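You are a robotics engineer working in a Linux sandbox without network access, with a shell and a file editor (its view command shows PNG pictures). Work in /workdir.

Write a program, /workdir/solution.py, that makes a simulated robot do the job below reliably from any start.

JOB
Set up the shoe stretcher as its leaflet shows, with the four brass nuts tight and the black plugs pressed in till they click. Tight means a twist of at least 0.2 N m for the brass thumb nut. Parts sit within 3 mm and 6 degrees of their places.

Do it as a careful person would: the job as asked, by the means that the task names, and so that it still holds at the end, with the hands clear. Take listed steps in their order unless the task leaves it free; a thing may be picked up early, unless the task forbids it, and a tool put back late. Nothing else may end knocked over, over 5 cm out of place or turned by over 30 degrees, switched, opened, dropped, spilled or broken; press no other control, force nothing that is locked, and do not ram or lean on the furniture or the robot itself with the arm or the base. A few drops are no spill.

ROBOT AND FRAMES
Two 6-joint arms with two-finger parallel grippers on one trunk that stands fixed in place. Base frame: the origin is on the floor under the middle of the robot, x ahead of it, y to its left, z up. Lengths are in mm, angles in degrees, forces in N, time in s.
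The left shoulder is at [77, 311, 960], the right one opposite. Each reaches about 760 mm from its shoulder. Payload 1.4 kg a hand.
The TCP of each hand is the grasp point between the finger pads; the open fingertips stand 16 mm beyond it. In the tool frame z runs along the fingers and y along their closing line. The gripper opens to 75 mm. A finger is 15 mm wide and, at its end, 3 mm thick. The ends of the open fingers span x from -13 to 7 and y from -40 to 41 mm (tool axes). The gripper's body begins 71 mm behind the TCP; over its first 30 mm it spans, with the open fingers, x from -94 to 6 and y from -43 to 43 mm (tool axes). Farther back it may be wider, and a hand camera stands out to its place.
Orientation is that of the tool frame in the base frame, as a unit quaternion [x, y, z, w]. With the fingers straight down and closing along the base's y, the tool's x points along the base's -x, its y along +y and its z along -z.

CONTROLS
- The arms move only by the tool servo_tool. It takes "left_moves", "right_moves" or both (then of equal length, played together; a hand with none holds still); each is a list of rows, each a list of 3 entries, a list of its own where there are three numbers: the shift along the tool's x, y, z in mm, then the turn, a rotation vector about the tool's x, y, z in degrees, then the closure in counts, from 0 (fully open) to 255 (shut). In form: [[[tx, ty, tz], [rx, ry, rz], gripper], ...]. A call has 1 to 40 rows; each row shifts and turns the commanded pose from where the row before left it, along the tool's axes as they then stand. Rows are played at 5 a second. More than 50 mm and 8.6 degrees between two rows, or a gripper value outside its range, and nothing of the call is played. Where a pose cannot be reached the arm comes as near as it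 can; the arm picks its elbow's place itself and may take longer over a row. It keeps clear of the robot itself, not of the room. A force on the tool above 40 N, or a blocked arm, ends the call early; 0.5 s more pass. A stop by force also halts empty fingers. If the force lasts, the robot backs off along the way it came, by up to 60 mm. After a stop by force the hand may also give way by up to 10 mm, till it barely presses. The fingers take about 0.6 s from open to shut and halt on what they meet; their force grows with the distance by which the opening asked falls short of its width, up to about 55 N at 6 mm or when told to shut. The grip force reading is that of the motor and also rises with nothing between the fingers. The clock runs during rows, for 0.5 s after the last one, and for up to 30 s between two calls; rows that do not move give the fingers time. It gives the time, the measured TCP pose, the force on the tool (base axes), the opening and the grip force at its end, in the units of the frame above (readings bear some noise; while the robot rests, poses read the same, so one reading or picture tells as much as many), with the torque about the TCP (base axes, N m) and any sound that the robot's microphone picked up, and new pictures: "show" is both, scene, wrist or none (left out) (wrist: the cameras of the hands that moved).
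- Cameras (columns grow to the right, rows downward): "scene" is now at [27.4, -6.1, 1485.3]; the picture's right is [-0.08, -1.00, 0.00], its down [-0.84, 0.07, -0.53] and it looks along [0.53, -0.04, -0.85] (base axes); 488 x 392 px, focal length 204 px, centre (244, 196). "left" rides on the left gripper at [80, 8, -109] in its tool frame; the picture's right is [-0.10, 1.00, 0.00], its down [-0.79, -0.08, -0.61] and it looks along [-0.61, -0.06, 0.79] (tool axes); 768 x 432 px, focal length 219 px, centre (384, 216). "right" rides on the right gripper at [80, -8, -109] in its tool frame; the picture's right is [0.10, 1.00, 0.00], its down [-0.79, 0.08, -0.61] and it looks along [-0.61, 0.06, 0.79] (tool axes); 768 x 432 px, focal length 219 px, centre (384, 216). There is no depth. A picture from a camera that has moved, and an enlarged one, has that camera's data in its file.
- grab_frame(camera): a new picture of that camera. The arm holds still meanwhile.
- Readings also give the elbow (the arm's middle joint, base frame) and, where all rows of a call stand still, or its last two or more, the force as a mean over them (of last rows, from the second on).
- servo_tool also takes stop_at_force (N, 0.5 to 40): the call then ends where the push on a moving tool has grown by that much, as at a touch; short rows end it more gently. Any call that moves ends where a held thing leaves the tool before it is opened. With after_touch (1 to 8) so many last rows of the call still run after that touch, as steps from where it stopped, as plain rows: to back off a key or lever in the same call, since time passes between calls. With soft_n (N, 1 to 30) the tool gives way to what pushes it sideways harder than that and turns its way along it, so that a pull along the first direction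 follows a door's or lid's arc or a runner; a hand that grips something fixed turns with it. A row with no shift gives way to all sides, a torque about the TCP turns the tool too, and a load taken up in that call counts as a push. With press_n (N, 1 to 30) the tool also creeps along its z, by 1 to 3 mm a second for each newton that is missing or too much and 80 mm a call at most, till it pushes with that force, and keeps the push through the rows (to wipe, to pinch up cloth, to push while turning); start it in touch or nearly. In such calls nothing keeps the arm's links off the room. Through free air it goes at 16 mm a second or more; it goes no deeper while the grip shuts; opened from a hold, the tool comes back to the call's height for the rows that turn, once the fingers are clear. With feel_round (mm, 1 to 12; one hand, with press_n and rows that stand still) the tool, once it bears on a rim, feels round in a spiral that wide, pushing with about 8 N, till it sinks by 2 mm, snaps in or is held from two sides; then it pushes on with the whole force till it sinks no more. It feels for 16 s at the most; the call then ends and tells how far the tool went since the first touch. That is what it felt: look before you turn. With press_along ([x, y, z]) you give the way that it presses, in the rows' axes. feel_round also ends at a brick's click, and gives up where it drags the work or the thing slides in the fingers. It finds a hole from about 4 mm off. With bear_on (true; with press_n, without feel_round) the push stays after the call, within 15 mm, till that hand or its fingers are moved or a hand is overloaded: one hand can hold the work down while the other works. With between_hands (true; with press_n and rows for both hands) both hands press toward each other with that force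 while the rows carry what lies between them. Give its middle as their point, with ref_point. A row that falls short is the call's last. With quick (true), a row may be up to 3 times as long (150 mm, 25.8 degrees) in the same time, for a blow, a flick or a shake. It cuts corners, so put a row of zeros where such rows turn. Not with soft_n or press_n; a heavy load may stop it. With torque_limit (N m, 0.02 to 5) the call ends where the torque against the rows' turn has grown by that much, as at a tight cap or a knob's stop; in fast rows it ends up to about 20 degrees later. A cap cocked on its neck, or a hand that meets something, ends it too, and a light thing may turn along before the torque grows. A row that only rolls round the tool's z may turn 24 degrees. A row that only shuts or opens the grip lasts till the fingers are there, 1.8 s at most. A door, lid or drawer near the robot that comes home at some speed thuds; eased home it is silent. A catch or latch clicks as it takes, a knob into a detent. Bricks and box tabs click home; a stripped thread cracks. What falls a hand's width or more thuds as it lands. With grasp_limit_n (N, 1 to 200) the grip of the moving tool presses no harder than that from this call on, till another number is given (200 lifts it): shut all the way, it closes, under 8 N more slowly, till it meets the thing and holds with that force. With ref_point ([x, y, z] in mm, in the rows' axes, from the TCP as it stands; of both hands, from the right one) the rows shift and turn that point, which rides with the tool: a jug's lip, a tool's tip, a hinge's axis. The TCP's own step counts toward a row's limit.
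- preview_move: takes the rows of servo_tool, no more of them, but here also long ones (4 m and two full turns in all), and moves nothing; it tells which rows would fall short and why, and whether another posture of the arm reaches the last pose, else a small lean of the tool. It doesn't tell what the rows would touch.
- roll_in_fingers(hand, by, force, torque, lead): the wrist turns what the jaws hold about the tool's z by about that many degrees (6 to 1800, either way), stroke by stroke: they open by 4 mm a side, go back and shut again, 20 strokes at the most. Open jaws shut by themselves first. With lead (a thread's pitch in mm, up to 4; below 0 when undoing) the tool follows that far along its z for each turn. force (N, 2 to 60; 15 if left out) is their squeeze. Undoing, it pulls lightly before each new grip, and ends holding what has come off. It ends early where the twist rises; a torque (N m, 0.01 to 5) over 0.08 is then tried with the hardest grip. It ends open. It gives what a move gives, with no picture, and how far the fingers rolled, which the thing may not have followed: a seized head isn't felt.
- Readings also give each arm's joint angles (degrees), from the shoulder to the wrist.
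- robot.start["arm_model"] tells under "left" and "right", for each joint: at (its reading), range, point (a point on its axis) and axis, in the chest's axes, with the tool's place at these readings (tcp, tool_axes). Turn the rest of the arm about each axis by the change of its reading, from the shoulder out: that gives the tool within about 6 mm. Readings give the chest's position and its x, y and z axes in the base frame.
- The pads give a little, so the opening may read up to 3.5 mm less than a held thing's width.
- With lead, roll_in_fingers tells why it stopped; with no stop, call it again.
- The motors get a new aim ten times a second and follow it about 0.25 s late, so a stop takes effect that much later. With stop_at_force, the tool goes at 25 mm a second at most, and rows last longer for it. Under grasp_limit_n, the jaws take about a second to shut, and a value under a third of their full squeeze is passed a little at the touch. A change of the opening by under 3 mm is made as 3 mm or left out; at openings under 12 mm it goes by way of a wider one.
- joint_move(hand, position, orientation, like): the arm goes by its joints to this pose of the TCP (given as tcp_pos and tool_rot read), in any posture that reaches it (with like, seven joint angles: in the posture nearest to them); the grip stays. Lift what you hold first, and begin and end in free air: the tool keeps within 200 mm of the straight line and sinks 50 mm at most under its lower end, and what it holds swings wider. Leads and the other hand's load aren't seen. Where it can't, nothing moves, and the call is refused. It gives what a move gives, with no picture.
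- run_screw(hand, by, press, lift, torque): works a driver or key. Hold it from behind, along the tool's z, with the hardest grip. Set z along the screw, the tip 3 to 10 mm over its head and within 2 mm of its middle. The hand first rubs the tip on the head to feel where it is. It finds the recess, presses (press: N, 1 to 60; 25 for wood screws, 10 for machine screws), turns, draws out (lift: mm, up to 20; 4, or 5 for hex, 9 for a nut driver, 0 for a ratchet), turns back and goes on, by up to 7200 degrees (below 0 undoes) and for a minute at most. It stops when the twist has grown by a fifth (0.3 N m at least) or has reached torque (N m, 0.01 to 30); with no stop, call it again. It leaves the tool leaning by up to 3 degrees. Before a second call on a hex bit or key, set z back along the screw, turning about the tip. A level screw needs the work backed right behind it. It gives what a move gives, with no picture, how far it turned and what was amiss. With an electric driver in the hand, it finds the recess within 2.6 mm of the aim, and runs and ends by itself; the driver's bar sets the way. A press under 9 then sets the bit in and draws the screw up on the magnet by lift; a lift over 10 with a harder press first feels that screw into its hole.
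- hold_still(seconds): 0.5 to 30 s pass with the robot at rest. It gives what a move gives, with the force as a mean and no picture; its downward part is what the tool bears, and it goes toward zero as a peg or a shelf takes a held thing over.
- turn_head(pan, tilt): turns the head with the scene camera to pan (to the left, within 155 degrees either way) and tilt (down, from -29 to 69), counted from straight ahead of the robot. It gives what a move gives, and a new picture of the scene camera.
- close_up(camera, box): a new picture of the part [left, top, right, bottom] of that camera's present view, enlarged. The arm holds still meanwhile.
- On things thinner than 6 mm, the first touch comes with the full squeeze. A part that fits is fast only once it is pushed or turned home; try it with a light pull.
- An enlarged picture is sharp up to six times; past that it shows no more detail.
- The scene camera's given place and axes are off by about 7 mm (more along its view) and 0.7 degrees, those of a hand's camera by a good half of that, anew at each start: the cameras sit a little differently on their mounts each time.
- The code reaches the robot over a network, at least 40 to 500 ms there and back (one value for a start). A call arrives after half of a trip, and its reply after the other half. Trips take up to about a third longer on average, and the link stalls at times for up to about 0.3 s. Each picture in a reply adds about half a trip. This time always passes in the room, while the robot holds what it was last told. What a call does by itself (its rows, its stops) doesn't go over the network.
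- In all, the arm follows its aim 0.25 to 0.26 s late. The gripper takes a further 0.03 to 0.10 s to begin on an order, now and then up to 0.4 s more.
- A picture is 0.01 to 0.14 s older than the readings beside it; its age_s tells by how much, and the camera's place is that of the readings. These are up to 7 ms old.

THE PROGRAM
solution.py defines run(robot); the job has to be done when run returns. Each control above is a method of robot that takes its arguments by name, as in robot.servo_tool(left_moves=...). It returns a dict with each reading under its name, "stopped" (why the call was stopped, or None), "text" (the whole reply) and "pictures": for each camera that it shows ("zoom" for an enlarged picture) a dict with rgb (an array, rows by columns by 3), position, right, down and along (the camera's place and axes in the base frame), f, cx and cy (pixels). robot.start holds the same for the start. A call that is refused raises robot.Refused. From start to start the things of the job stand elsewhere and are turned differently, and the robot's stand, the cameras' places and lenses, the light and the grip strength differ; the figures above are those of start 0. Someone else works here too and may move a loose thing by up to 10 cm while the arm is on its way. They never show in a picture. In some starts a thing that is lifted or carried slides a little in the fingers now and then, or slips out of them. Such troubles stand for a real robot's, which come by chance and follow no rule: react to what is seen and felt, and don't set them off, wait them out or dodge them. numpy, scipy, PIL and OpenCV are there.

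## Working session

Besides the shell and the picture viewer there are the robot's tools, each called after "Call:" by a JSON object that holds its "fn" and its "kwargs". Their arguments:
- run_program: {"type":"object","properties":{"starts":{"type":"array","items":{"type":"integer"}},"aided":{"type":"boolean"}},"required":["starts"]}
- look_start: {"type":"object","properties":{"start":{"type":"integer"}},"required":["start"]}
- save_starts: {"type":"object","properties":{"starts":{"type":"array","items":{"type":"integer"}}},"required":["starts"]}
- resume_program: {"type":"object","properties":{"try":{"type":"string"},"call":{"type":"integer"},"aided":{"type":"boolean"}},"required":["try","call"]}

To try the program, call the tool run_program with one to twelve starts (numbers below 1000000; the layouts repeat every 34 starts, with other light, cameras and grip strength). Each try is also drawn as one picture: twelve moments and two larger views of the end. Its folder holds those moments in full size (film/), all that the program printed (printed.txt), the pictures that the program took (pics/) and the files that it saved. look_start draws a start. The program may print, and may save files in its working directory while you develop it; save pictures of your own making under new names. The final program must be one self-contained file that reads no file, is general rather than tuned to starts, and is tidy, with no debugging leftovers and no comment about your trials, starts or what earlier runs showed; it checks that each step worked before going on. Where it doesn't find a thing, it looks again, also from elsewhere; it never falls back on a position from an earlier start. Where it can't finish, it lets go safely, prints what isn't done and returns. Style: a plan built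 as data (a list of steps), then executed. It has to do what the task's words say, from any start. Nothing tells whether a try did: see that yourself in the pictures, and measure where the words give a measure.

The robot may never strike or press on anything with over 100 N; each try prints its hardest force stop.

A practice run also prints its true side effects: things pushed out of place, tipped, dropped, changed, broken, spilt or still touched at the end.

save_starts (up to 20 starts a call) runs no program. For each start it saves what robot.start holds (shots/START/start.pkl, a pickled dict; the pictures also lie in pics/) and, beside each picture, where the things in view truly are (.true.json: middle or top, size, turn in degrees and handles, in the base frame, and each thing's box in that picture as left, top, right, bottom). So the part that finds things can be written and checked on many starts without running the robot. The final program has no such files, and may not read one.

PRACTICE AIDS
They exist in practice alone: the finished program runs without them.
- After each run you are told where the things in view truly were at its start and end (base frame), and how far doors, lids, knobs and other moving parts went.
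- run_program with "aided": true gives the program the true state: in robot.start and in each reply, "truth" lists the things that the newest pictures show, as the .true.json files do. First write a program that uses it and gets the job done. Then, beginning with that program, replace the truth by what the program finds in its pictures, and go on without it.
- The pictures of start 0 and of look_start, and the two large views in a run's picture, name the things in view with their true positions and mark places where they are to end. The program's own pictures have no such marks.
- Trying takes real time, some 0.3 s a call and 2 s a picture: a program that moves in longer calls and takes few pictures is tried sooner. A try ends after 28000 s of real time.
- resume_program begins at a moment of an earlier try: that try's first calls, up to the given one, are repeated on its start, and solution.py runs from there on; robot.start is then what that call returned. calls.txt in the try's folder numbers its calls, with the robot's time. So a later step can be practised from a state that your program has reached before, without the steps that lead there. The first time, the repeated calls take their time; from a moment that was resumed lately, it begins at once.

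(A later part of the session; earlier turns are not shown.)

```bash
cd /workdir; cat src/a_geometry.py src/b_shapes.py src/c_vision.py
```

```text
from collections import namedtuple
from itertools import product

import cv2
import numpy as np
from scipy import ndimage, stats
from scipy.spatial import ConvexHull
from scipy.spatial.transform import Rotation

# ---------------------------------------------------------------- geometry
# Poses are 4 x 4 matrices (or stacks of them); mm and degrees throughout.

DOWN = np.array([0, 0, -1.])


def unit(v):
    return v / np.maximum(np.linalg.norm(v, axis=-1, keepdims=True), 1e-12)


def ramp(x, zero, one):
    return np.clip((x - zero) / (one - zero), 0, 1)


def wrap(angle):
    return (angle + 180) % 360 - 180


def shift(x=0., y=0., z=0.):
    pose = np.zeros(np.broadcast(x, y, z).shape + (4, 4)) + np.eye(4)
    pose[..., 0, 3], pose[..., 1, 3], pose[..., 2, 3] = x, y, z
    return pose


def turn(axis, angle):
    i, j = {"x": (1, 2), "y": (2, 0), "z": (0, 1)}[axis]
    c, s = np.cos(np.radians(angle)), np.sin(np.radians(angle))
    pose = np.zeros(np.shape(angle) + (4, 4)) + np.eye(4)
    pose[..., i, i], pose[..., i, j], pose[..., j, i], pose[..., j, j] = c, -s, s, c
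    return pose


def frame(axes, origin):
    pose = np.zeros(np.shape(axes)[:-2] + (4, 4)) + np.eye(4)
    pose[..., :3, :3], pose[..., :3, 3] = axes, origin
    return pose


def inv(pose):
    axes = np.swapaxes(pose[..., :3, :3], -1, -2)
    return frame(axes, -(axes @ pose[..., :3, 3:])[..., 0])


def at(pose, points):
    return np.asarray(points, float) @ np.swapaxes(pose[..., :3, :3], -1, -2) + (
        pose[:3, 3] if pose.ndim == 2 else pose[..., None, :3, 3])


def twist(six):
    """The pose with this shift and rotation vector."""
    six = np.asarray(six, float)
    axes = Rotation.from_rotvec(six[..., 3:].reshape(-1, 3), degrees=True).as_matrix()
    return frame(axes.reshape(six.shape[:-1] + (3, 3)), six[..., :3])


def untwist(pose):
    vector = Rotation.from_matrix(pose[..., :3, :3].reshape(-1, 3, 3)).as_rotvec(degrees=True)
    return np.concatenate([pose[..., :3, 3], vector.reshape(pose.shape[:-2] + (3,))], -1)


def spread(*deviations):
    return np.diag(np.square(np.array(deviations, float)))


def carried(covariance, pose):
    """The covariance of a small twist of a frame, as felt by a frame at pose in it."""
    axes, (x, y, z) = pose[:3, :3].T, np.radians(pose[:3, 3])
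    lever = np.array([[0, z, -y], [-z, 0, x], [y, -x, 0]])
    carry = np.block([[axes, axes @ lever], [np.zeros((3, 3)), axes]])
    return carry @ covariance @ carry.T


def heading(pose):
    return np.degrees(np.arctan2(pose[..., 1, 0], pose[..., 0, 0]))


def lean(pose):
    return np.degrees(np.arccos(np.clip(pose[..., 2, 2], -1, 1)))


def circle(radius, z, x=0., y=0., n=24):
    a = np.arange(n) * 2 * np.pi / n
    return np.c_[x + radius * np.cos(a), y + radius * np.sin(a), np.full(n, float(z))]


def lathe(profile, x=0., y=0., n=24):
    return np.vstack([circle(radius, z, x, y, n) for radius, z in profile])


def box(xs, ys, zs):
    return np.array([(x, y, z) for x in xs for y in ys for z in zs], float)


def ball(radius, centre, n=30):
    z, around = np.linspace(-1, 1, n), np.arange(n) * 2.4
    return centre + radius * np.c_[np.sqrt(1 - z * z) * np.cos(around), np.sqrt(1 - z * z) * np.sin(around), z]


class Solid:
    """A convex piece, with points sampled along its edges."""

    def __init__(self, points, stuff=None, step=2.):
        hull = ConvexHull(points)
        self.stuff, self.points = stuff, hull.points[hull.vertices]
        self.planes = hull.equations[np.unique(hull.equations.round(4), axis=0, return_index=True)[1]]
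        self.centre = (self.points.min(0) + self.points.max(0)) / 2
        self.radius = np.linalg.norm(self.points - self.centre, axis=1).max()
        face, k = np.nonzero(hull.neighbors > np.arange(len(hull.neighbors))[:, None])
        one, two = hull.equations[face, :3], hull.equations[hull.neighbors[face, k], :3]
        a, b = (hull.points[hull.simplices[face, (k + i) % 3]] for i in (1, 2))
        length = np.linalg.norm(b - a, axis=1)
        count = np.ceil(length / step).astype(int) * ((one * two).sum(1) < 1 - 1e-7)
        edge = np.repeat(np.arange(len(a)), count)
        part = (np.arange(len(edge)) - np.repeat(np.cumsum(count) - count, count) + .5) / count[edge]
        self.samples = a[edge] + part[:, None] * (b - a)[edge]
        self.along, self.length = unit(b - a)[edge], length[edge] / count[edge]
        self.one, self.two = one[edge], two[edge]

    def outline(self, eye):
        """Points, directions, outward directions and lengths of the outline as seen from eye."""
        ray = eye - self.samples
        k = ((self.one * ray).sum(1) > 0) != ((self.two * ray).sum(1) > 0)
        return self.samples[k], self.along[k], (self.one + self.two)[k], self.length[k]

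    def chord(self, point, direction):
        """How far a line through a point runs within the piece."""
        rate = self.planes[:, :3] @ direction + 1e-9
        t = -(self.planes @ np.append(point, 1)) / rate
        return t[rate > 0].min() - t[rate < 0].max()

    def hides(self, eye, points, grow):
        ray = points - eye
        t = np.clip(((self.centre - eye) * ray).sum(1) / (ray * ray).sum(1), 0, 1)
        near = np.linalg.norm(eye + t[:, None] * ray - self.centre, axis=1) < self.radius + grow
        if near.any():
            rate = ray[near] @ self.planes[:, :3].T
            rate[np.abs(rate) < 1e-9] = 1e-9
            t = (grow - self.planes[:, :3] @ eye - self.planes[:, 3]) / rate
            near[near] = np.where(rate < 0, t, 0).max(1) < np.minimum(np.where(rate > 0, t, 1).min(1), 1)
        return near


class Shape:
    """Convex pieces, and holes (x, y, radius) in a top face of height top(x); the wide ones go right through."""

    def __init__(self, solids, holes=(), top=None):
        self.solids, self.holes = solids, np.array(holes, float).reshape(-1, 3)
        self.points = np.vstack([solid.points for solid in solids])
        self.centre = (self.points.min(0) + self.points.max(0)) / 2
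        self.radius = np.linalg.norm(self.points - self.centre, axis=1).max()
        self.top, self.mouths = top, []
        for x, y, radius in holes:
            for up in (1, 0) if radius > 4 else (1,):
                rim, out = circle(radius, 0, x, y, 16), circle(1, 0, n=16)
                rim[:, 2] = up * top(rim[:, 0])
                out[:, 2] = up * top(rim[:, 0] + out[:, 0]) - rim[:, 2]
                along = unit(np.roll(rim, -1, 0) - np.roll(rim, 1, 0))
                self.mouths.append((2 * up - 1, (rim, along, out, np.full(16, radius * np.pi / 8))))

    def rims(self, eye):
        """Points, directions, outward directions and lengths of each hole's rim that faces eye."""
        return [rim for facing, rim in self.mouths if facing * unit(eye - rim[0][0])[2] > .25]


# ---------------------------------------------------------------- the kit
# The world frame is the base plate's: origin in the middle of its top, x away from the robot.
# A wooden or metal part has its origin at the foot of its rear hole and x toward its toe.

TABLE = -17.
PIN_HOLE, PLUG_HOLE = 4.45, 3.35
STRETCHER = 66.
HEEL_POST, INSTEP_POST, POST_TOP = -108., -8., 62.
DOWEL_TOP, PIN_TOP = 38.6, 16.6
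INNER_PIN, OUTER_PIN = (-3., 39.), (-3., 95.)


def block(stuff, outline, height, slopes, rounding, holes, side=1):
    """A prism whose top falls off from given x on and whose upper edge is rounded."""
    def top(x):
        return height - sum(slope * np.maximum(0, x - start) for start, slope in slopes) + 0 * x

    rim = np.array(outline, float)
    ahead = unit(np.roll(rim, -1, 0) - rim)
    behind = np.roll(ahead, 1, 0)
    out = (ahead + behind)[:, ::-1] * (-1, 1) / (1 + (ahead * behind).sum(1))[:, None]
    out /= np.maximum(1, np.linalg.norm(out, axis=1, keepdims=True) / 1.5)
    layers = [np.c_[rim, 0 * rim[:, 0]]]
    for inset, drop in ((0, 1), (.3, .3), (1, 0)) if rounding[0] > 1 else ((0, 1), (1, 0)):
        ring = rim - inset * rounding[0] * out
        layers.append(np.c_[ring, top(ring[:, 0]) - drop * rounding[1]])
    return Shape([Solid(np.vstack(layers) * (1, side, 1), stuff)], [(x, side * y, r) for x, y, r in holes], top)


def bevelled(shape, start, slope):
    """A block with its top cut off by a plane that falls from x = start on."""
    def top(x):
        return shape.top(x) - slope * np.maximum(0, x - start)

    points = shape.points
    over = points[:, 2] - shape.top(start) + slope * (points[:, 0] - start)
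    above, below = over > 0, over <= 0
    part = over[above, None] / (over[above, None] - over[below])
    cut = points[above, None] + part[..., None] * (points[below] - points[above, None])
    return Shape([Solid(np.vstack([points[below], cut.reshape(-1, 3)]), shape.solids[0].stuff)], shape.holes, top)


def mirrored(half):
    return half + [(x, -y) for x, y in half[::-1] if y]


def outer_toe(side):
    outline = [(-17.3, 2), (-14.2, 11.8), (.1, 14.2), (21, 17.5), (35.5, 18.8), (50.2, 18.4), (66.5, 16),
               (78.2, 12.9), (89.9, 8.7), (100.5, 3.7), (110.8, -2.3), (123.1, -12), (129.4, -22),
               (128.6, -26.8), (101.2, -27.4), (74.4, -26.8), (59.8, -25.3), (47.1, -23.3), (19.4, -18.4),
               (-.8, -13.8), (-13.3, -7.6)]
    holes = [(0, 0, PIN_HOLE), (95, -11, PIN_HOLE), (59.3, 0, PLUG_HOLE)]
    return block("wood", outline, 26, [(70, .08), (104, .12)], (4.6, 3.1), holes, side)


def inner_toe(side):
    outline = [(-17.2, 1), (-14.5, 6.8), (-1.1, 12.1), (19.1, 17), (46.2, 21.3), (62.7, 23.6), (75.9, 24.2),
               (100, 24.5), (123.1, 24), (135.2, 22.7), (136.2, 7.7), (128.2, -3), (117, -9.4), (106, -13.7),
               (92.6, -15.9), (79.8, -17), (69, -17.2), (54.5, -17.3), (37.8, -16.5), (9.3, -12.9), (-14.6, -9)]
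    holes = [(0, 0, PIN_HOLE), (101, 5, PIN_HOLE), (67.2, .7, PLUG_HOLE)]
    return block("wood", outline, 26, [(76, .09), (92, .1)], (3.7, 2.8), holes, side)


HEEL = mirrored([(-26.1, 0), (-25.1, 9.6), (-22.3, 17), (-17.1, 22.8), (-9.4, 26.3), (0, 28.2), (11, 29),
                 (28.6, 28.9), (42.7, 28.3), (45.5, 16), (46, 0)])
INSTEP = mirrored([(-18.3, 0), (-17.5, 11.5), (-14.3, 20.9), (-8.8, 26.8), (-1.5, 29.2), (12, 28.9), (21.8, 28.1),
                   (34.9, 24.3), (42.1, 18.1), (45.6, 8.4), (46.1, 0)])
HEEL_HOLES = [(0, 0, PIN_HOLE), (24, 0, PIN_HOLE)]
INSTEP_HOLES = [(0, 0, PIN_HOLE), (22, 0, PIN_HOLE)]

SHAPES = {
    "heel riser": block("blue", HEEL, 12, [], (.5, .5), HEEL_HOLES),
    "heel block": block("wood", HEEL, 34, [], (7.7, 6.8), HEEL_HOLES),
    "instep block": bevelled(block("brown", INSTEP, 20, [], (8, 5.5), INSTEP_HOLES), 14.9, .29),
    "wedge": block("grey", mirrored([(-12.1, 13.6), (31.1, 6.6)]), 26, [], (.6, .7), INSTEP_HOLES),
    "plug stand": block("grey", mirrored([(-17.3, 12), (-16.1, 14.8), (-13.3, 16), (63.3, 16), (66.1, 14.8), (67.3, 12)]),
                       17, [], (.6, .7), [(0, 0, 3.6), (50, 0, 3.6)]),
    "left inner toe": inner_toe(1),
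    "right inner toe": inner_toe(-1),
    "left outer toe": outer_toe(1),
    "right outer toe": outer_toe(-1),
    # The plug's origin is under its head, the nut's in its lower face.
    "plug": Shape([Solid(lathe([(9, 0), (9, 7.8), (7.1, 11.2), (3.3, 12.7), (.5, 13)]), "black", 1.5),
                   Solid(lathe([(3, 0), (3, -8), (1.9, -9.1)], n=12), "black", 1.5)]),
    "nut": Shape([Solid(lathe([(13.5, 4.4), (13.5, 13.3), (12.8, 14)]), "brass", 1.5),
                  Solid(lathe([(8.2, 0), (8.2, 4.9)]), "brass", 1.5)], [(0, 0, 4.25)], lambda x: 14 + 0 * x),
}

NEEDED = [kind for kind in SHAPES if kind != "plug stand"]

PINS = [(x, side * y, top) for side in (1, -1) for x, y, top in (
    (HEEL_POST, STRETCHER, POST_TOP), (HEEL_POST + 24, STRETCHER, DOWEL_TOP),
    (INSTEP_POST, STRETCHER, POST_TOP), (INSTEP_POST + 22, STRETCHER, DOWEL_TOP),
    (*INNER_PIN, PIN_TOP), (98, 44, PIN_TOP), (*OUTER_PIN, PIN_TOP), (92, 84, PIN_TOP))]


def base_plate():
    slab = [lathe([(15, TABLE), (15, -.7), (14.3, 0)], x, y, 16) for x in (-135, 135) for y in (-110, 110)]
    tips = [lathe([(4, top - 15)] * (top == POST_TOP) + [(3.9, top - 1.55), (3.1, top)], x, y, 16)
            for x, y, top in PINS]
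    return Shape([Solid(np.vstack(slab), "red", 4)] + [Solid(tip, "steel") for tip in tips])


PLATE = base_plate()
FITTINGS = Shape([Solid(lathe([(4, 0), (4, top)], x, y, 8)) for x, y, top in PINS]
                 + [Solid(box((-58, -26), (y - 6, y + 6), (0, 12))) for y in (STRETCHER, -STRETCHER)]
                 + [Solid(lathe([(6, 0), (6, 4)], x, 0, 8)) for x in (-135, 135)])


def finger(side, gap):
    """The tip, the root and the rear wing of a finger, from sections (z, x from, x to, inside, outside)."""
    pieces = ([(16, -2.8, 5, .5, 2.2), (14.8, -4.9, 6, .1, 2.8), (4, -14.4, 6, 0, 5.3), (-13, -29.8, 5.9, .8, 7.9)],
              [(-13, -29.8, 5.9, .8, 7.9), (-33, -49, 6, 1.8, 16), (-55, -70, 6, 3, 24), (-66, -70, 6, 3, 24)],
              [(-42, -66, -50, 2, 19), (-52, -94, -50, 3, 24), (-66, -94, -50, 3, 24)])
    return [np.vstack([box((a, b), side * (gap / 2 + np.array([inside, outside])), (z,))
                       for z, a, b, inside, outside in piece]) for piece in pieces]


PALM = box((-94, 6.5), (-42, 42), (-56, -86))


def hand_shape(gap):
    return Shape([Solid(piece) for side in (1, -1) for piece in finger(side, gap)] + [Solid(PALM)])


def fingers_shape(gap):
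    return Shape([Solid(piece, "black") for side in (1, -1) for piece in finger(side, gap)[:2]])


# ---------------------------------------------------------------- vision


class View:
    """A picture with its lens, white-balanced."""

    def __init__(self, picture, white=None):
        raw = np.asarray(picture["rgb"])
        self.f, self.centre = picture["f"], np.array([picture["cx"], picture["cy"]]) - .5
        self.size = np.array(raw.shape[1::-1])
        self.white = white_of(raw) if white is None else white
        self.rgb = cv2.GaussianBlur(raw.astype(np.float32), (0, 0), .7) / np.float32(self.white)
        u, _, v = np.linalg.svd(np.array([picture["right"], picture["down"], picture["along"]]).T)
        self.given = frame(u @ v, picture["position"])

    def pixels(self, points):
        return self.f * points[..., :2] / np.maximum(points[..., 2:], 1e-3) + self.centre

    def shows(self, points, margin=4):
        pixels = self.pixels(points)
        return (points[..., 2] > 10) & (pixels > margin).all(-1) & (pixels < self.size - 1 - margin).all(-1)

    def sample(self, pixels):
        pixels = pixels.astype(np.float32)
        return cv2.remap(self.rgb, pixels[..., 0], pixels[..., 1], cv2.INTER_LINEAR, borderMode=cv2.BORDER_REPLICATE)


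def white_of(rgb):
    colours = cv2.blur(rgb, (3, 3))[::3, ::3].reshape(-1, 3).astype(float)
    colours = colours[colours.max(1) < 250]
    colours = colours[colours.min(1) >= np.percentile(colours.min(1), 85)]
    return np.median(colours / colours.mean(1, keepdims=True), 0)


def tones(rgb):
    """Hue and saturation."""
    total = rgb.sum(-1) + 12
    a, b = (rgb[..., 0] - rgb[..., 1]) / total, (rgb[..., 1] - rgb[..., 2]) / total
    return np.degrees(np.arctan2(b, a)), np.hypot(a, b)


# Bands of hue with soft ends, and the saturations from which each begins to count and counts in full.
HUES = {"red": [(-45, -25, 12, 22, .04, .11)], "wood": [(24, 36, 62, 70, .04, .10)],
        "brown": [(4, 12, 34, 46, .03, .08)], "blue": [(-165, -150, -105, -90, .06, .16)],
        "brass": [(45, 60, 95, 110, .15, .25), (72, 82, 102, 115, .06, .11)]}


def likeness(stuff, rgb):
    hue, saturation = tones(rgb)
    if stuff in HUES:
        return np.max([np.minimum(ramp(hue, a, b), ramp(hue, d, c)) * ramp(saturation, pale, full)
                       for a, b, c, d, pale, full in HUES[stuff]], 0)
    if stuff == "steel":
        return ramp(saturation, .17, .06)
    return -1.6 * np.log(rgb.max(-1) + 8)


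def find_edges(view, stuff, pixels, normals, reach):
    """How far along its normal each point has an edge with stuff on the inner side, and how clearly."""
    w = 3
    steps = np.arange(-reach - w, reach + w + 1.)
    rgb = view.sample(pixels[:, None] + steps[:, None] * normals[:, None])
    change = np.linalg.norm(rgb[:, w + 1:1 - w] - rgb[:, w - 1:-w - 1], axis=-1)
    contrast = change / (rgb[:, w:-w].mean(-1) + 30)
    if stuff == "grey":
        clear = ramp(contrast, 0, .3)
    elif stuff == "brass":
        clear = 1.2 * np.sqrt(contrast)
    else:
        sums = np.cumsum(np.pad(likeness(stuff, rgb), ((0, 0), (1, 0))), 1)
        k = np.arange(w, len(steps) - w)
        clear = np.minimum((sums[:, k] - sums[:, k - w] - sums[:, k + w + 1] + sums[:, k + 1]) / w, 1)
    steps, rows = steps[w:-w], np.arange(len(pixels))
    k = (clear * (1 - .4 * (steps / reach) ** 2)).argmax(1)
    strength = ramp(clear[rows, k], .2, .6)
    k = np.clip((change * (np.abs(steps - steps[k][:, None]) <= 1)).argmax(1), 1, len(steps) - 2)
    a, b, c = change[rows, k - 1], change[rows, k], change[rows, k + 1]
    return steps[k] + np.clip(.5 * (a - c) / np.minimum(a - 2 * b + c, -1e-3), -.6, .6), strength


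def visible_edges(view, shape, pose, cover):
    """The shape's outline and hole rims that the view should show, by stuff; cover: (shape, pose) in the way."""
    eye = inv(pose)[:3, 3]
    groups = [(solid.stuff, solid.outline(eye)) for solid in shape.solids]
    groups += [("hole", rim) for rim in shape.rims(eye)]
    stuffs = np.concatenate([np.full(len(group[0]), stuff, "U5") for stuff, group in groups])
    owner = np.concatenate([np.full(len(group[0]), i) for i, (_, group) in enumerate(groups)])
    points, along, out, length = (np.concatenate(column) for column in zip(*(group for _, group in groups)))
    keep = view.shows(at(pose, points))
    keep &= (stuffs != "steel") | (out[:, 2] > -.5)
    for i, solid in enumerate(shape.solids if len(shape.solids) > 1 else ()):
        test = keep & (owner != i) & (stuffs != "hole")
        keep[test] = ~solid.hides(eye, points[test], .4)
        if solid.stuff == "black":
            keep[test & keep] = ~solid.hides(eye, eye + 2 * (points[test & keep] - eye), .4)
    for other, other_pose in cover:
        into = inv(other_pose) @ pose
        for solid in other.solids:
            keep[keep] = ~solid.hides(at(into, eye), at(into, points[keep]), 1.)
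    return stuffs[keep], points[keep], along[keep], out[keep], length[keep]


class Fit:
    """A pose of a shape in a camera: what the picture tells of it, and how much of the outline bears it out."""

    def __init__(self, pose, told=np.zeros((6, 6)), share=0., length=0., holes=0.):
        self.pose, self.told, self.share, self.length, self.holes = pose, told, share, length, holes


def track(view, shape, guess, doubt, cover=(), widths=(6, 3, 1.5, 1)):
    """Fits the shape's pose in the camera to the picture's edges, searching within widths (mm) in turn."""
    pose, prior, fit = guess, np.linalg.inv(doubt), Fit(guess)
    for width in widths:
        stuffs, points, along, out, length = visible_edges(view, shape, pose, cover)
        if len(points) < 6:
            return Fit(pose)
        seen = at(pose, points)
        normals = np.cross(seen, along @ pose[:3, :3].T)
        normals = unit(normals[:, :2] * np.sign((normals * (out @ pose[:3, :3].T)).sum(1))[:, None])
        pixels, scale = view.pixels(seen), view.f / seen[:, 2]
        strength = np.zeros(len(points))
        for stuff in np.unique(stuffs):
            k = stuffs == stuff
            reach = min(width, 4 if stuff == "hole" else 8 if stuff == "steel" else width) * np.median(scale[k])
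            cue = "brass" if shape is SHAPES["nut"] else stuff
            offset, strength[k] = find_edges(view, cue, pixels[k], normals[k], int(np.clip(reach, 2, 60)))
            pixels[k] += offset[:, None] * normals[k]
        strength *= (stuffs != "steel") | (width <= 8)
        length = length * np.linalg.norm(np.cross(unit(seen), along @ pose[:3, :3].T), axis=1)
        noise = np.hypot(.35, scale * max(.2, width / 5))
        weight = strength * length / np.where(stuffs == "red", 12, np.where(np.isin(stuffs, ("hole", "steel")), 3, 6))
        for _ in range(4):
            seen = at(pose, points)
            miss = ((pixels - view.pixels(seen)) * normals).sum(1)
            pull = np.c_[normals, -(normals * seen[:, :2]).sum(1) / seen[:, 2]] * view.f / seen[:, 2:] @ pose[:3, :3]
            slope = np.c_[pull, np.radians(np.cross(points, pull))]
            trust = weight / noise ** 2 / (1 + (miss / noise / 2) ** 2) ** 2
            told = slope.T @ (trust[:, None] * slope)
            pose = pose @ twist(np.linalg.solve(told + prior, slope.T @ (trust * miss) - prior @ untwist(inv(guess) @ pose)))
        agree = length * (strength > .3) * (np.abs(miss) < .6 + np.where(stuffs == "brass", .9, .5) * scale)
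        rims = np.isin(stuffs, ("hole", "steel"))
        share = agree.sum() / length.sum()
        fit = Fit(pose, told, share, agree.sum(), agree[rims].sum() / length[rims].sum() if rims.any() else share)
    return fit
```

```bash
cd /workdir; cat src/d_arm.py
```

```text
# ---------------------------------------------------------------- the arms

SIDES = {"left": -1, "right": 1}
LOWEST = np.array([-148, -88, 29, -88, 2, -118.])
HIGHEST = np.array([173, 118, 165, 88, 178, 118.])
PARKED = np.array([-60, -10, 105, 75, 90, 0.])
UPPER_ARM, FOREARM, ELBOW_OFFSET, WRIST, TCP = 264., 245., 60., 74., (44., 0., 166.4)
STIFFNESS = np.radians([80, 80, 80, 10, 10, 10])
MASSES = ((1, (0, 0, 130), 1.4), (2, (-50, 0, 125), 1.), (3, (0, 0, 50), .45), (4, (0, 0, 30), .4),
          (5, (0, 0, 70), .7))


class Trouble(Exception):
    """Something did not go as planned."""


def links(sign, q):
    """The frames of the six links and of the tool, in the robot's base frame."""
    steps = (shift(60, -300 * sign, 960) @ turn("z", sign * q[..., 0]), shift(x=20) @ turn("y", q[..., 1]),
             shift(z=UPPER_ARM) @ turn("y", q[..., 2]), shift(-ELBOW_OFFSET, 0, FOREARM) @ turn("y", q[..., 3]),
             shift(z=WRIST) @ turn("x", sign * (q[..., 4] - 90)), turn("z", sign * q[..., 5]), shift(*TCP))
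    frames = [steps[0]]
    for step in steps[1:]:
        frames.append(frames[-1] @ step)
    return frames


def angles(sign, tool):
    """The joint angles for a tool pose in the robot's base frame; NaN beyond reach."""
    wrist = (tool @ shift(*np.negative(TCP)))[..., :3, 3] - (60, -300 * sign, 960)
    swing = np.degrees(np.arctan2(wrist[..., 1], wrist[..., 0]))
    local = turn("z", -swing) @ tool
    aside = -np.degrees(np.arcsin(np.clip(local[..., 1, 2], -1, 1)))
    pitch = np.arctan2(local[..., 0, 2], local[..., 2, 2]) % (2 * np.pi)
    out = np.hypot(wrist[..., 0], wrist[..., 1]) - 20 - WRIST * np.sin(pitch)
    up = wrist[..., 2] - WRIST * np.cos(pitch)
    fore = np.hypot(FOREARM, ELBOW_OFFSET)
    cosine = (out ** 2 + up ** 2 - UPPER_ARM ** 2 - fore ** 2) / (2 * UPPER_ARM * fore)
    bend = np.arccos(np.where(np.abs(cosine) <= 1, cosine, np.nan))
    shoulder = np.degrees(np.arctan2(out, up) - np.arctan2(fore * np.sin(bend), UPPER_ARM + fore * np.cos(bend)))
    elbow = np.degrees(bend + np.arctan2(ELBOW_OFFSET, FOREARM))
    roll = heading(turn("x", -aside) @ turn("y", -np.degrees(pitch)) @ local)
    return np.stack([sign * swing, shoulder, elbow, np.degrees(pitch) - shoulder - elbow, 90 + sign * aside,
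                     sign * roll], -1)


def joint_axes(sign, frames):
    return [factor * link[..., :3, k] for link, k, factor in zip(frames, (2, 1, 1, 1, 0, 2), (sign, 1, 1, 1, sign, sign))]


def gravity(sign, q):
    """The torque (N m) of the arm's weight on each joint."""
    frames = links(sign, q)
    axes, torque = joint_axes(sign, frames), np.zeros(q.shape)
    for k, centre, mass in MASSES:
        place = (frames[k] @ np.append(centre, 1))[..., :3]
        for j in range(1, k + 1):
            arm = place - frames[j][..., :3, 3]
            torque[..., j] += mass * 9.81e-3 * (arm[..., 0] * axes[j][..., 1] - arm[..., 1] * axes[j][..., 0])
    return torque


def within(q, margin=3.):
    return ((q > LOWEST + margin) & (q < HIGHEST - margin)).all(-1)


def hand_pose(yaw, tilt):
    """Fingers down and closing across the heading yaw, leaning by tilt so that they point along it."""
    return turn("z", yaw) @ turn("y", 180 - np.asarray(tilt, float))


class Calibration:
    """Where a hand and its camera truly are for given joint readings, learnt from views of the plate.

    The unknowns: each joint's offset, sag under load and play, the camera's mount, and the arm's base.
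    The arm is set up so that its offsets leave the hand's home place as read, which ties the base to them."""

    USUAL = np.r_[0, .2, -.5, 0, 0, 0, 0, .04, .06, .42, .55, 0, -.14, -.06, -.02, -.06, -.13, -.09,
                  0, 0, 0, -.15, 0, 0, 1, 0, -1, 0, -.85, 0]
    DOUBT = spread(.5, .7, .6, 3.5, 1.5, 2.5, .001, .03, .05, .15, .3, .001, *[.04] * 6,
                   3, 3, 3.5, .3, .35, .35, 10, 10, 2.5, .35, .5, 1)
    WOBBLE = spread(.45, .45, .45, .1, .1, .1)

    def __init__(self, sign, base):
        self.sign, self.base = sign, base
        self.mount = frame(np.array([[.0998 * sign, -.7882, -.6073], [.995, .0791 * sign, .0609 * sign],
                                     [0, -.6103, .7922]]), (80, -7.8 * sign, -109.4))
        self.mount = twist(untwist(self.mount))
        self.tie = np.array([(0, -4.9 * sign, 0), (.5, 0, 1), (4.5, 0, 1.6), (4.15, 0, -.7), (0, 2.3 * sign, 0), (0, -.7 * sign, 0)])
        self.values, self.doubt = self.USUAL.copy(), self.DOUBT.copy()
        self.views, self.finger_views = [], []

    def tool(self, q, play, load=None, values=None):
        v = self.values if values is None else values
        load = gravity(self.sign, q) if load is None else load
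        true = q + v[..., :6] + v[..., 6:12] * load + v[..., 12:18] * play
        return self.robot(v) @ links(self.sign, true)[6]

    def robot(self, values=None):
        v, shoulder = self.values if values is None else values, shift(60, -300 * self.sign, 960)
        return self.base @ shoulder @ shift(*np.moveaxis(v[..., :6] @ self.tie, -1, 0)) @ twist(v[..., 24:30]) @ inv(shoulder)

    def frames(self, q):
        true = q + self.values[:6] + self.values[6:12] * gravity(self.sign, q)
        return [self.robot() @ link for link in links(self.sign, true)]

    def camera(self, values=None):
        return self.mount @ twist((self.values if values is None else values)[..., 18:24])

    def joints(self, tool, play=0.):
        v = self.values
        true = angles(self.sign, inv(self.robot()) @ tool)
        return true - v[:6] - v[6:12] * gravity(self.sign, true - v[:6]) - v[12:18] * play

    def varied(self):
        return self.values + np.vstack([np.zeros(30), .01 * np.eye(30)])

    def camera_doubt(self, q, play):
        """The covariance of the camera's pose, in its own frame."""
        cameras = self.tool(q, play, values=self.varied()) @ self.camera(self.varied())
        slope = untwist(inv(cameras[0]) @ cameras[1:]).T / .01
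        return slope @ self.doubt @ slope.T + carried(self.WOBBLE, self.mount)

    def learn(self, q, play, fit):
        """Takes in a fit of the plate."""
        wobble = carried(self.WOBBLE, self.mount @ fit.pose)
        told = np.linalg.inv(np.linalg.inv(fit.told + 1e-6 * np.eye(6)) + wobble)
        self.views.append((q, play.copy(), gravity(self.sign, q), fit.pose, np.linalg.cholesky(told).T))
        self.solve()

    def learn_fingers(self, fit):
        """Takes in a fit of the hand's own fingertips."""
        told = np.linalg.inv(np.linalg.inv(fit.told + 1e-6 * np.eye(6)) + spread(.3, .2, .3, .3, .3, .3))
        self.finger_views.append((fit.pose, np.linalg.cholesky(told).T))
        self.solve()

    def solve(self):
        prior = np.linalg.inv(self.DOUBT)
        for _ in range(3):
            varied, misses = self.varied()[:, None], []
            if self.views:
                q, play, load, pose, root = (np.array(column) for column in zip(*self.views))
                miss = untwist(self.tool(q, play, load, varied) @ self.camera(varied) @ pose)
                misses.append((root @ miss[..., None])[..., 0])
            if self.finger_views:
                pose, root = (np.array(column) for column in zip(*self.finger_views))
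                misses.append((root @ untwist(self.camera(varied) @ pose)[..., None])[..., 0])
            miss = np.concatenate(misses, 1)
            slope = ((miss[1:] - miss[0]) / .01).reshape(30, -1).T
            trust = np.repeat(1 / (1 + (miss[0] ** 2).sum(1) / 30), 6)
            self.doubt = np.linalg.inv(prior + slope.T @ (trust[:, None] * slope))
            self.values = self.values - self.doubt @ (slope.T @ (trust * miss[0].ravel()) + prior @ (self.values - self.USUAL))


def lag(sign, q, way):
    """How far a joint's command must lead it to move it that way against its friction."""
    load = gravity(sign, q)
    return way * (np.array([.28, .6, .8, 1.1, 1., .78]) + (0, .11, 0, .1, .1, 0) * np.abs(load)) - (0, .03, 0, 0, 0, 0) * load


class Arm:
    """One arm: its readings, its commanded pose, moves that allow for its friction, and tool poses that have failed."""

    def __init__(self, link, name):
        self.link, self.name, self.sign = link, name, SIDES[name]
        self.q, self.play, self.grip, self.white = None, np.zeros(6), 0, None
        self.calibration, self.bias, self.misses = Calibration(self.sign, np.eye(4)), np.zeros(3), 0
        self.shunned = []

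    def read(self, reply):
        self.measured = frame(Rotation.from_quat(reply[self.name + "_tool_rot"]).as_matrix(), reply[self.name + "_tcp_pos"])
        coarse = np.delete(np.array(reply[self.name + "_joint angles"], float), 2)
        tools = links(self.sign, coarse + np.vstack([np.zeros(6), .01 * np.eye(6)]))[6]
        scale = 1 / np.array([.1, .1, .1, .035, .035, .035])
        slope = (untwist(inv(tools[0]) @ tools[1:]) * scale).T / .01
        miss = untwist(inv(tools[0]) @ self.measured) * scale
        q = coarse + np.linalg.solve(slope.T @ slope + np.eye(6) / .03 ** 2, slope.T @ miss)
        if self.q is None:
            self.command = self.measured
        else:
            self.play = np.clip(self.play + (q - self.q) / .12, -1, 1)
        self.q, self.gap = q, reply[self.name + "_finger_gap"]
        self.force = np.array(reply.get(self.name + "_mean force", reply[self.name + "_force"]))
        self.torque = np.array(reply[self.name + "_ft_torque"])

    def tool(self):
        return self.calibration.tool(self.q, self.play)

    def camera(self):
        return self.tool() @ self.calibration.camera()

    def shoulder(self):
        return self.calibration.frames(self.q)[0][:3, 3]

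    def correct(self, miss):
        """Learns by how much the hand misses its aims at the place where it is."""
        self.misses += 1
        self.bias = np.clip(self.bias + np.clip(miss, -4, 4) * max(1 / (self.misses + .8), .3), -7, 7)

    def send(self, commands, grip=None, rest=2, **options):
        """Plays commanded joint angles, one row each; the reason if the robot stopped."""
        if not np.isfinite(commands).all():
            raise Trouble("the place is out of reach")
        self.grip = self.grip if grip is None else grip
        poses = list(links(self.sign, np.array(commands))[6]) if len(commands) else []
        rows = []
        for pose in poses:
            step = untwist(inv(self.command) @ pose)
            n = int(max(np.linalg.norm(step[:3]) / 45, np.linalg.norm(step[3:]) / 8)) + 1
            for k in range(n, 0, -1):
                step = untwist(inv(self.command) @ pose) / k
                rows.append([step[:3].tolist(), step[3:].tolist(), self.grip])
                self.command = self.command @ twist(step)
        rows += [[[0, 0, 0], [0, 0, 0], self.grip]] * rest
        for first in range(0, len(rows), 40):
            reply = self.link.call("servo_tool", **{self.name + "_moves": rows[first:first + 40]}, **options)
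            if reply["stopped"] or any("out of reach" in key for key in reply):
                for arm in self.link.arms.values():
                    arm.relax()
                if reply["stopped"] or first + 40 < len(poses):
                    return reply["stopped"] or "the arm fell short"
        return None

    def relax(self):
        """Makes the pose where the hand stands the commanded one."""
        self.command = self.measured
        try:
            self.link.call("joint_move", hand=self.name, position=self.command[:3, 3].tolist(),
                           orientation=Rotation.from_matrix(self.command[:3, :3]).as_quat().tolist())
        except self.link.robot.Refused:
            pass

    def yielding(self, q, point, force, torque=(0, 0, 0)):
        """How far the commands must lead the soft joints for the hand to exert this wrench at a world point."""
        frames, robot = links(self.sign, q), inv(self.calibration.base)
        point, force, torque = at(robot, point), robot[:3, :3] @ force, robot[:3, :3] @ torque
        return np.stack([(axis * (np.cross(point - link[..., :3, 3], force) / 1000 + torque)).sum(-1)
                         for link, axis in zip(frames, joint_axes(self.sign, frames))], -1) / STIFFNESS

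    def lead(self, path):
        """The commands that take the joints along a path of joint angles."""
        where, way, ways = self.q.copy(), np.zeros(6), []
        for q in path:
            moves = np.abs(q - where) > (.04, .04, .05, .1, .1, .2)
            way = np.where(moves, np.sign(q - where), way)
            where = np.where(moves, q, where)
            ways.append(way)
        return path + lag(self.sign, path, np.array(ways))

    def swing_path(self, start, end, step=30.):
        tools = links(self.sign, start + np.linspace(0, 1, 9)[:, None] * (end - start))[6]
        moves = untwist(inv(tools[:-1]) @ tools[1:])
        length = np.maximum(np.linalg.norm(moves[:, :3], axis=1), 5 * np.linalg.norm(moves[:, 3:], axis=1)).sum()
        return start + np.linspace(0, 1, int(length / step) + 2)[1:, None] * (end - start)

    def line_path(self, start, end, step):
        move = untwist(inv(start) @ end)
        n = int(max(np.linalg.norm(move[:3]), 3 * np.linalg.norm(move[3:])) / step) + 1
        poses = start @ twist(np.linspace(0, 1, n + 1)[:, None] * move)
        path = self.calibration.joints(poses)
        return self.calibration.joints(poses[1:], np.clip(self.play + (path[1:] - path[0]) / .12, -1, 1))

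    def swing(self, q, **options):
        return self.send(self.lead(self.swing_path(self.q, q)), **options)

    def line(self, end, step=8., **options):
        return self.send(self.lead(self.line_path(self.tool(), end, step)), **options)

    def set_grip(self, gap, **options):
        return self.send([], int(round(np.clip(255 * (1 - gap / 75), 0, 255))), **{"rest": 4} | options)

    def look(self, points=None):
        """A picture of the hand's camera, enlarged to the given world points."""
        if points is None:
            return View(self.link.call("grab_frame", camera=self.name)["pictures"][self.name], self.white)
        return self.link.zoom(self.name, at(inv(self.camera()), points), self.white)


class Link:
    """The robot, with every reply passed on to the arms."""

    def __init__(self, robot):
        self.robot, self.heard = robot, []
        self.lenses = {name: View(picture, np.ones(3)) for name, picture in robot.start["pictures"].items()}
        self.arms = {name: Arm(self, name) for name in SIDES}
        for arm in self.arms.values():
            arm.read(robot.start)

    def call(self, control, **arguments):
        reply = getattr(self.robot, control)(**arguments)
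        self.heard += [reply["heard"]] if "heard" in reply else []
        if "left_tcp_pos" in reply:
            for arm in self.arms.values():
                arm.read(reply)
        return reply

    def zoom(self, camera, points, white):
        """A picture enlarged to points given in the camera's frame."""
        lens = self.lenses[camera]
        pixels = np.clip(lens.pixels(points), 0, lens.size)
        half = lens.size * np.clip((np.ptp(pixels, axis=0) / lens.size).max(), 1 / 6, 1) / 2
        middle = np.clip((pixels.min(0) + pixels.max(0)) / 2, half, lens.size - half)
        corners = [int(round(v)) for v in (*(middle - half), *(middle + half))]
        return View(self.call("close_up", camera=camera, box=corners)["pictures"]["zoom"], white)

    def overview(self, points):
        """One large picture of the head's camera, joined from enlargements, that shows the points (base frame)."""
        picture = self.call("grab_frame", camera="scene")["pictures"]["scene"]
        lens, zoom = View(picture), 5
        pixels = np.clip(lens.pixels(at(inv(lens.given), points)), 0, lens.size)
        tile = lens.size // zoom
        count = np.minimum(np.ceil(np.ptp(pixels, axis=0) / (tile - 1)), zoom).astype(int)
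        size = count * (tile - 1) + 1
        corner = np.clip((pixels.min(0) + pixels.max(0) - size) / 2, 0, lens.size - size).astype(int)
        whole = dict(picture, rgb=np.zeros((*(size[::-1] * zoom), 3), np.uint8), f=lens.f * zoom,
                     cx=(picture["cx"] - corner[0]) * zoom, cy=(picture["cy"] - corner[1]) * zoom)
        for place in np.ndindex(*count):
            first = corner + place * (tile - 1)
            part = self.call("close_up", camera="scene", box=[*first.tolist(), *(first + tile).tolist()])["pictures"]["zoom"]
            k = whole["f"] / part["f"]
            move = [[k, 0, whole["cx"] - .5 - k * (part["cx"] - .5)], [0, k, whole["cy"] - .5 - k * (part["cy"] - .5)]]
            same = picture["rgb"][first[1]:first[1] + tile[1], first[0]:first[0] + tile[0]]
            cv2.warpAffine(cv2.convertScaleAbs(part["rgb"], alpha=same.mean() / part["rgb"].mean()), np.array(move),
                           whole["rgb"].shape[1::-1], whole["rgb"], cv2.INTER_LINEAR, cv2.BORDER_TRANSPARENT)
        return whole
```

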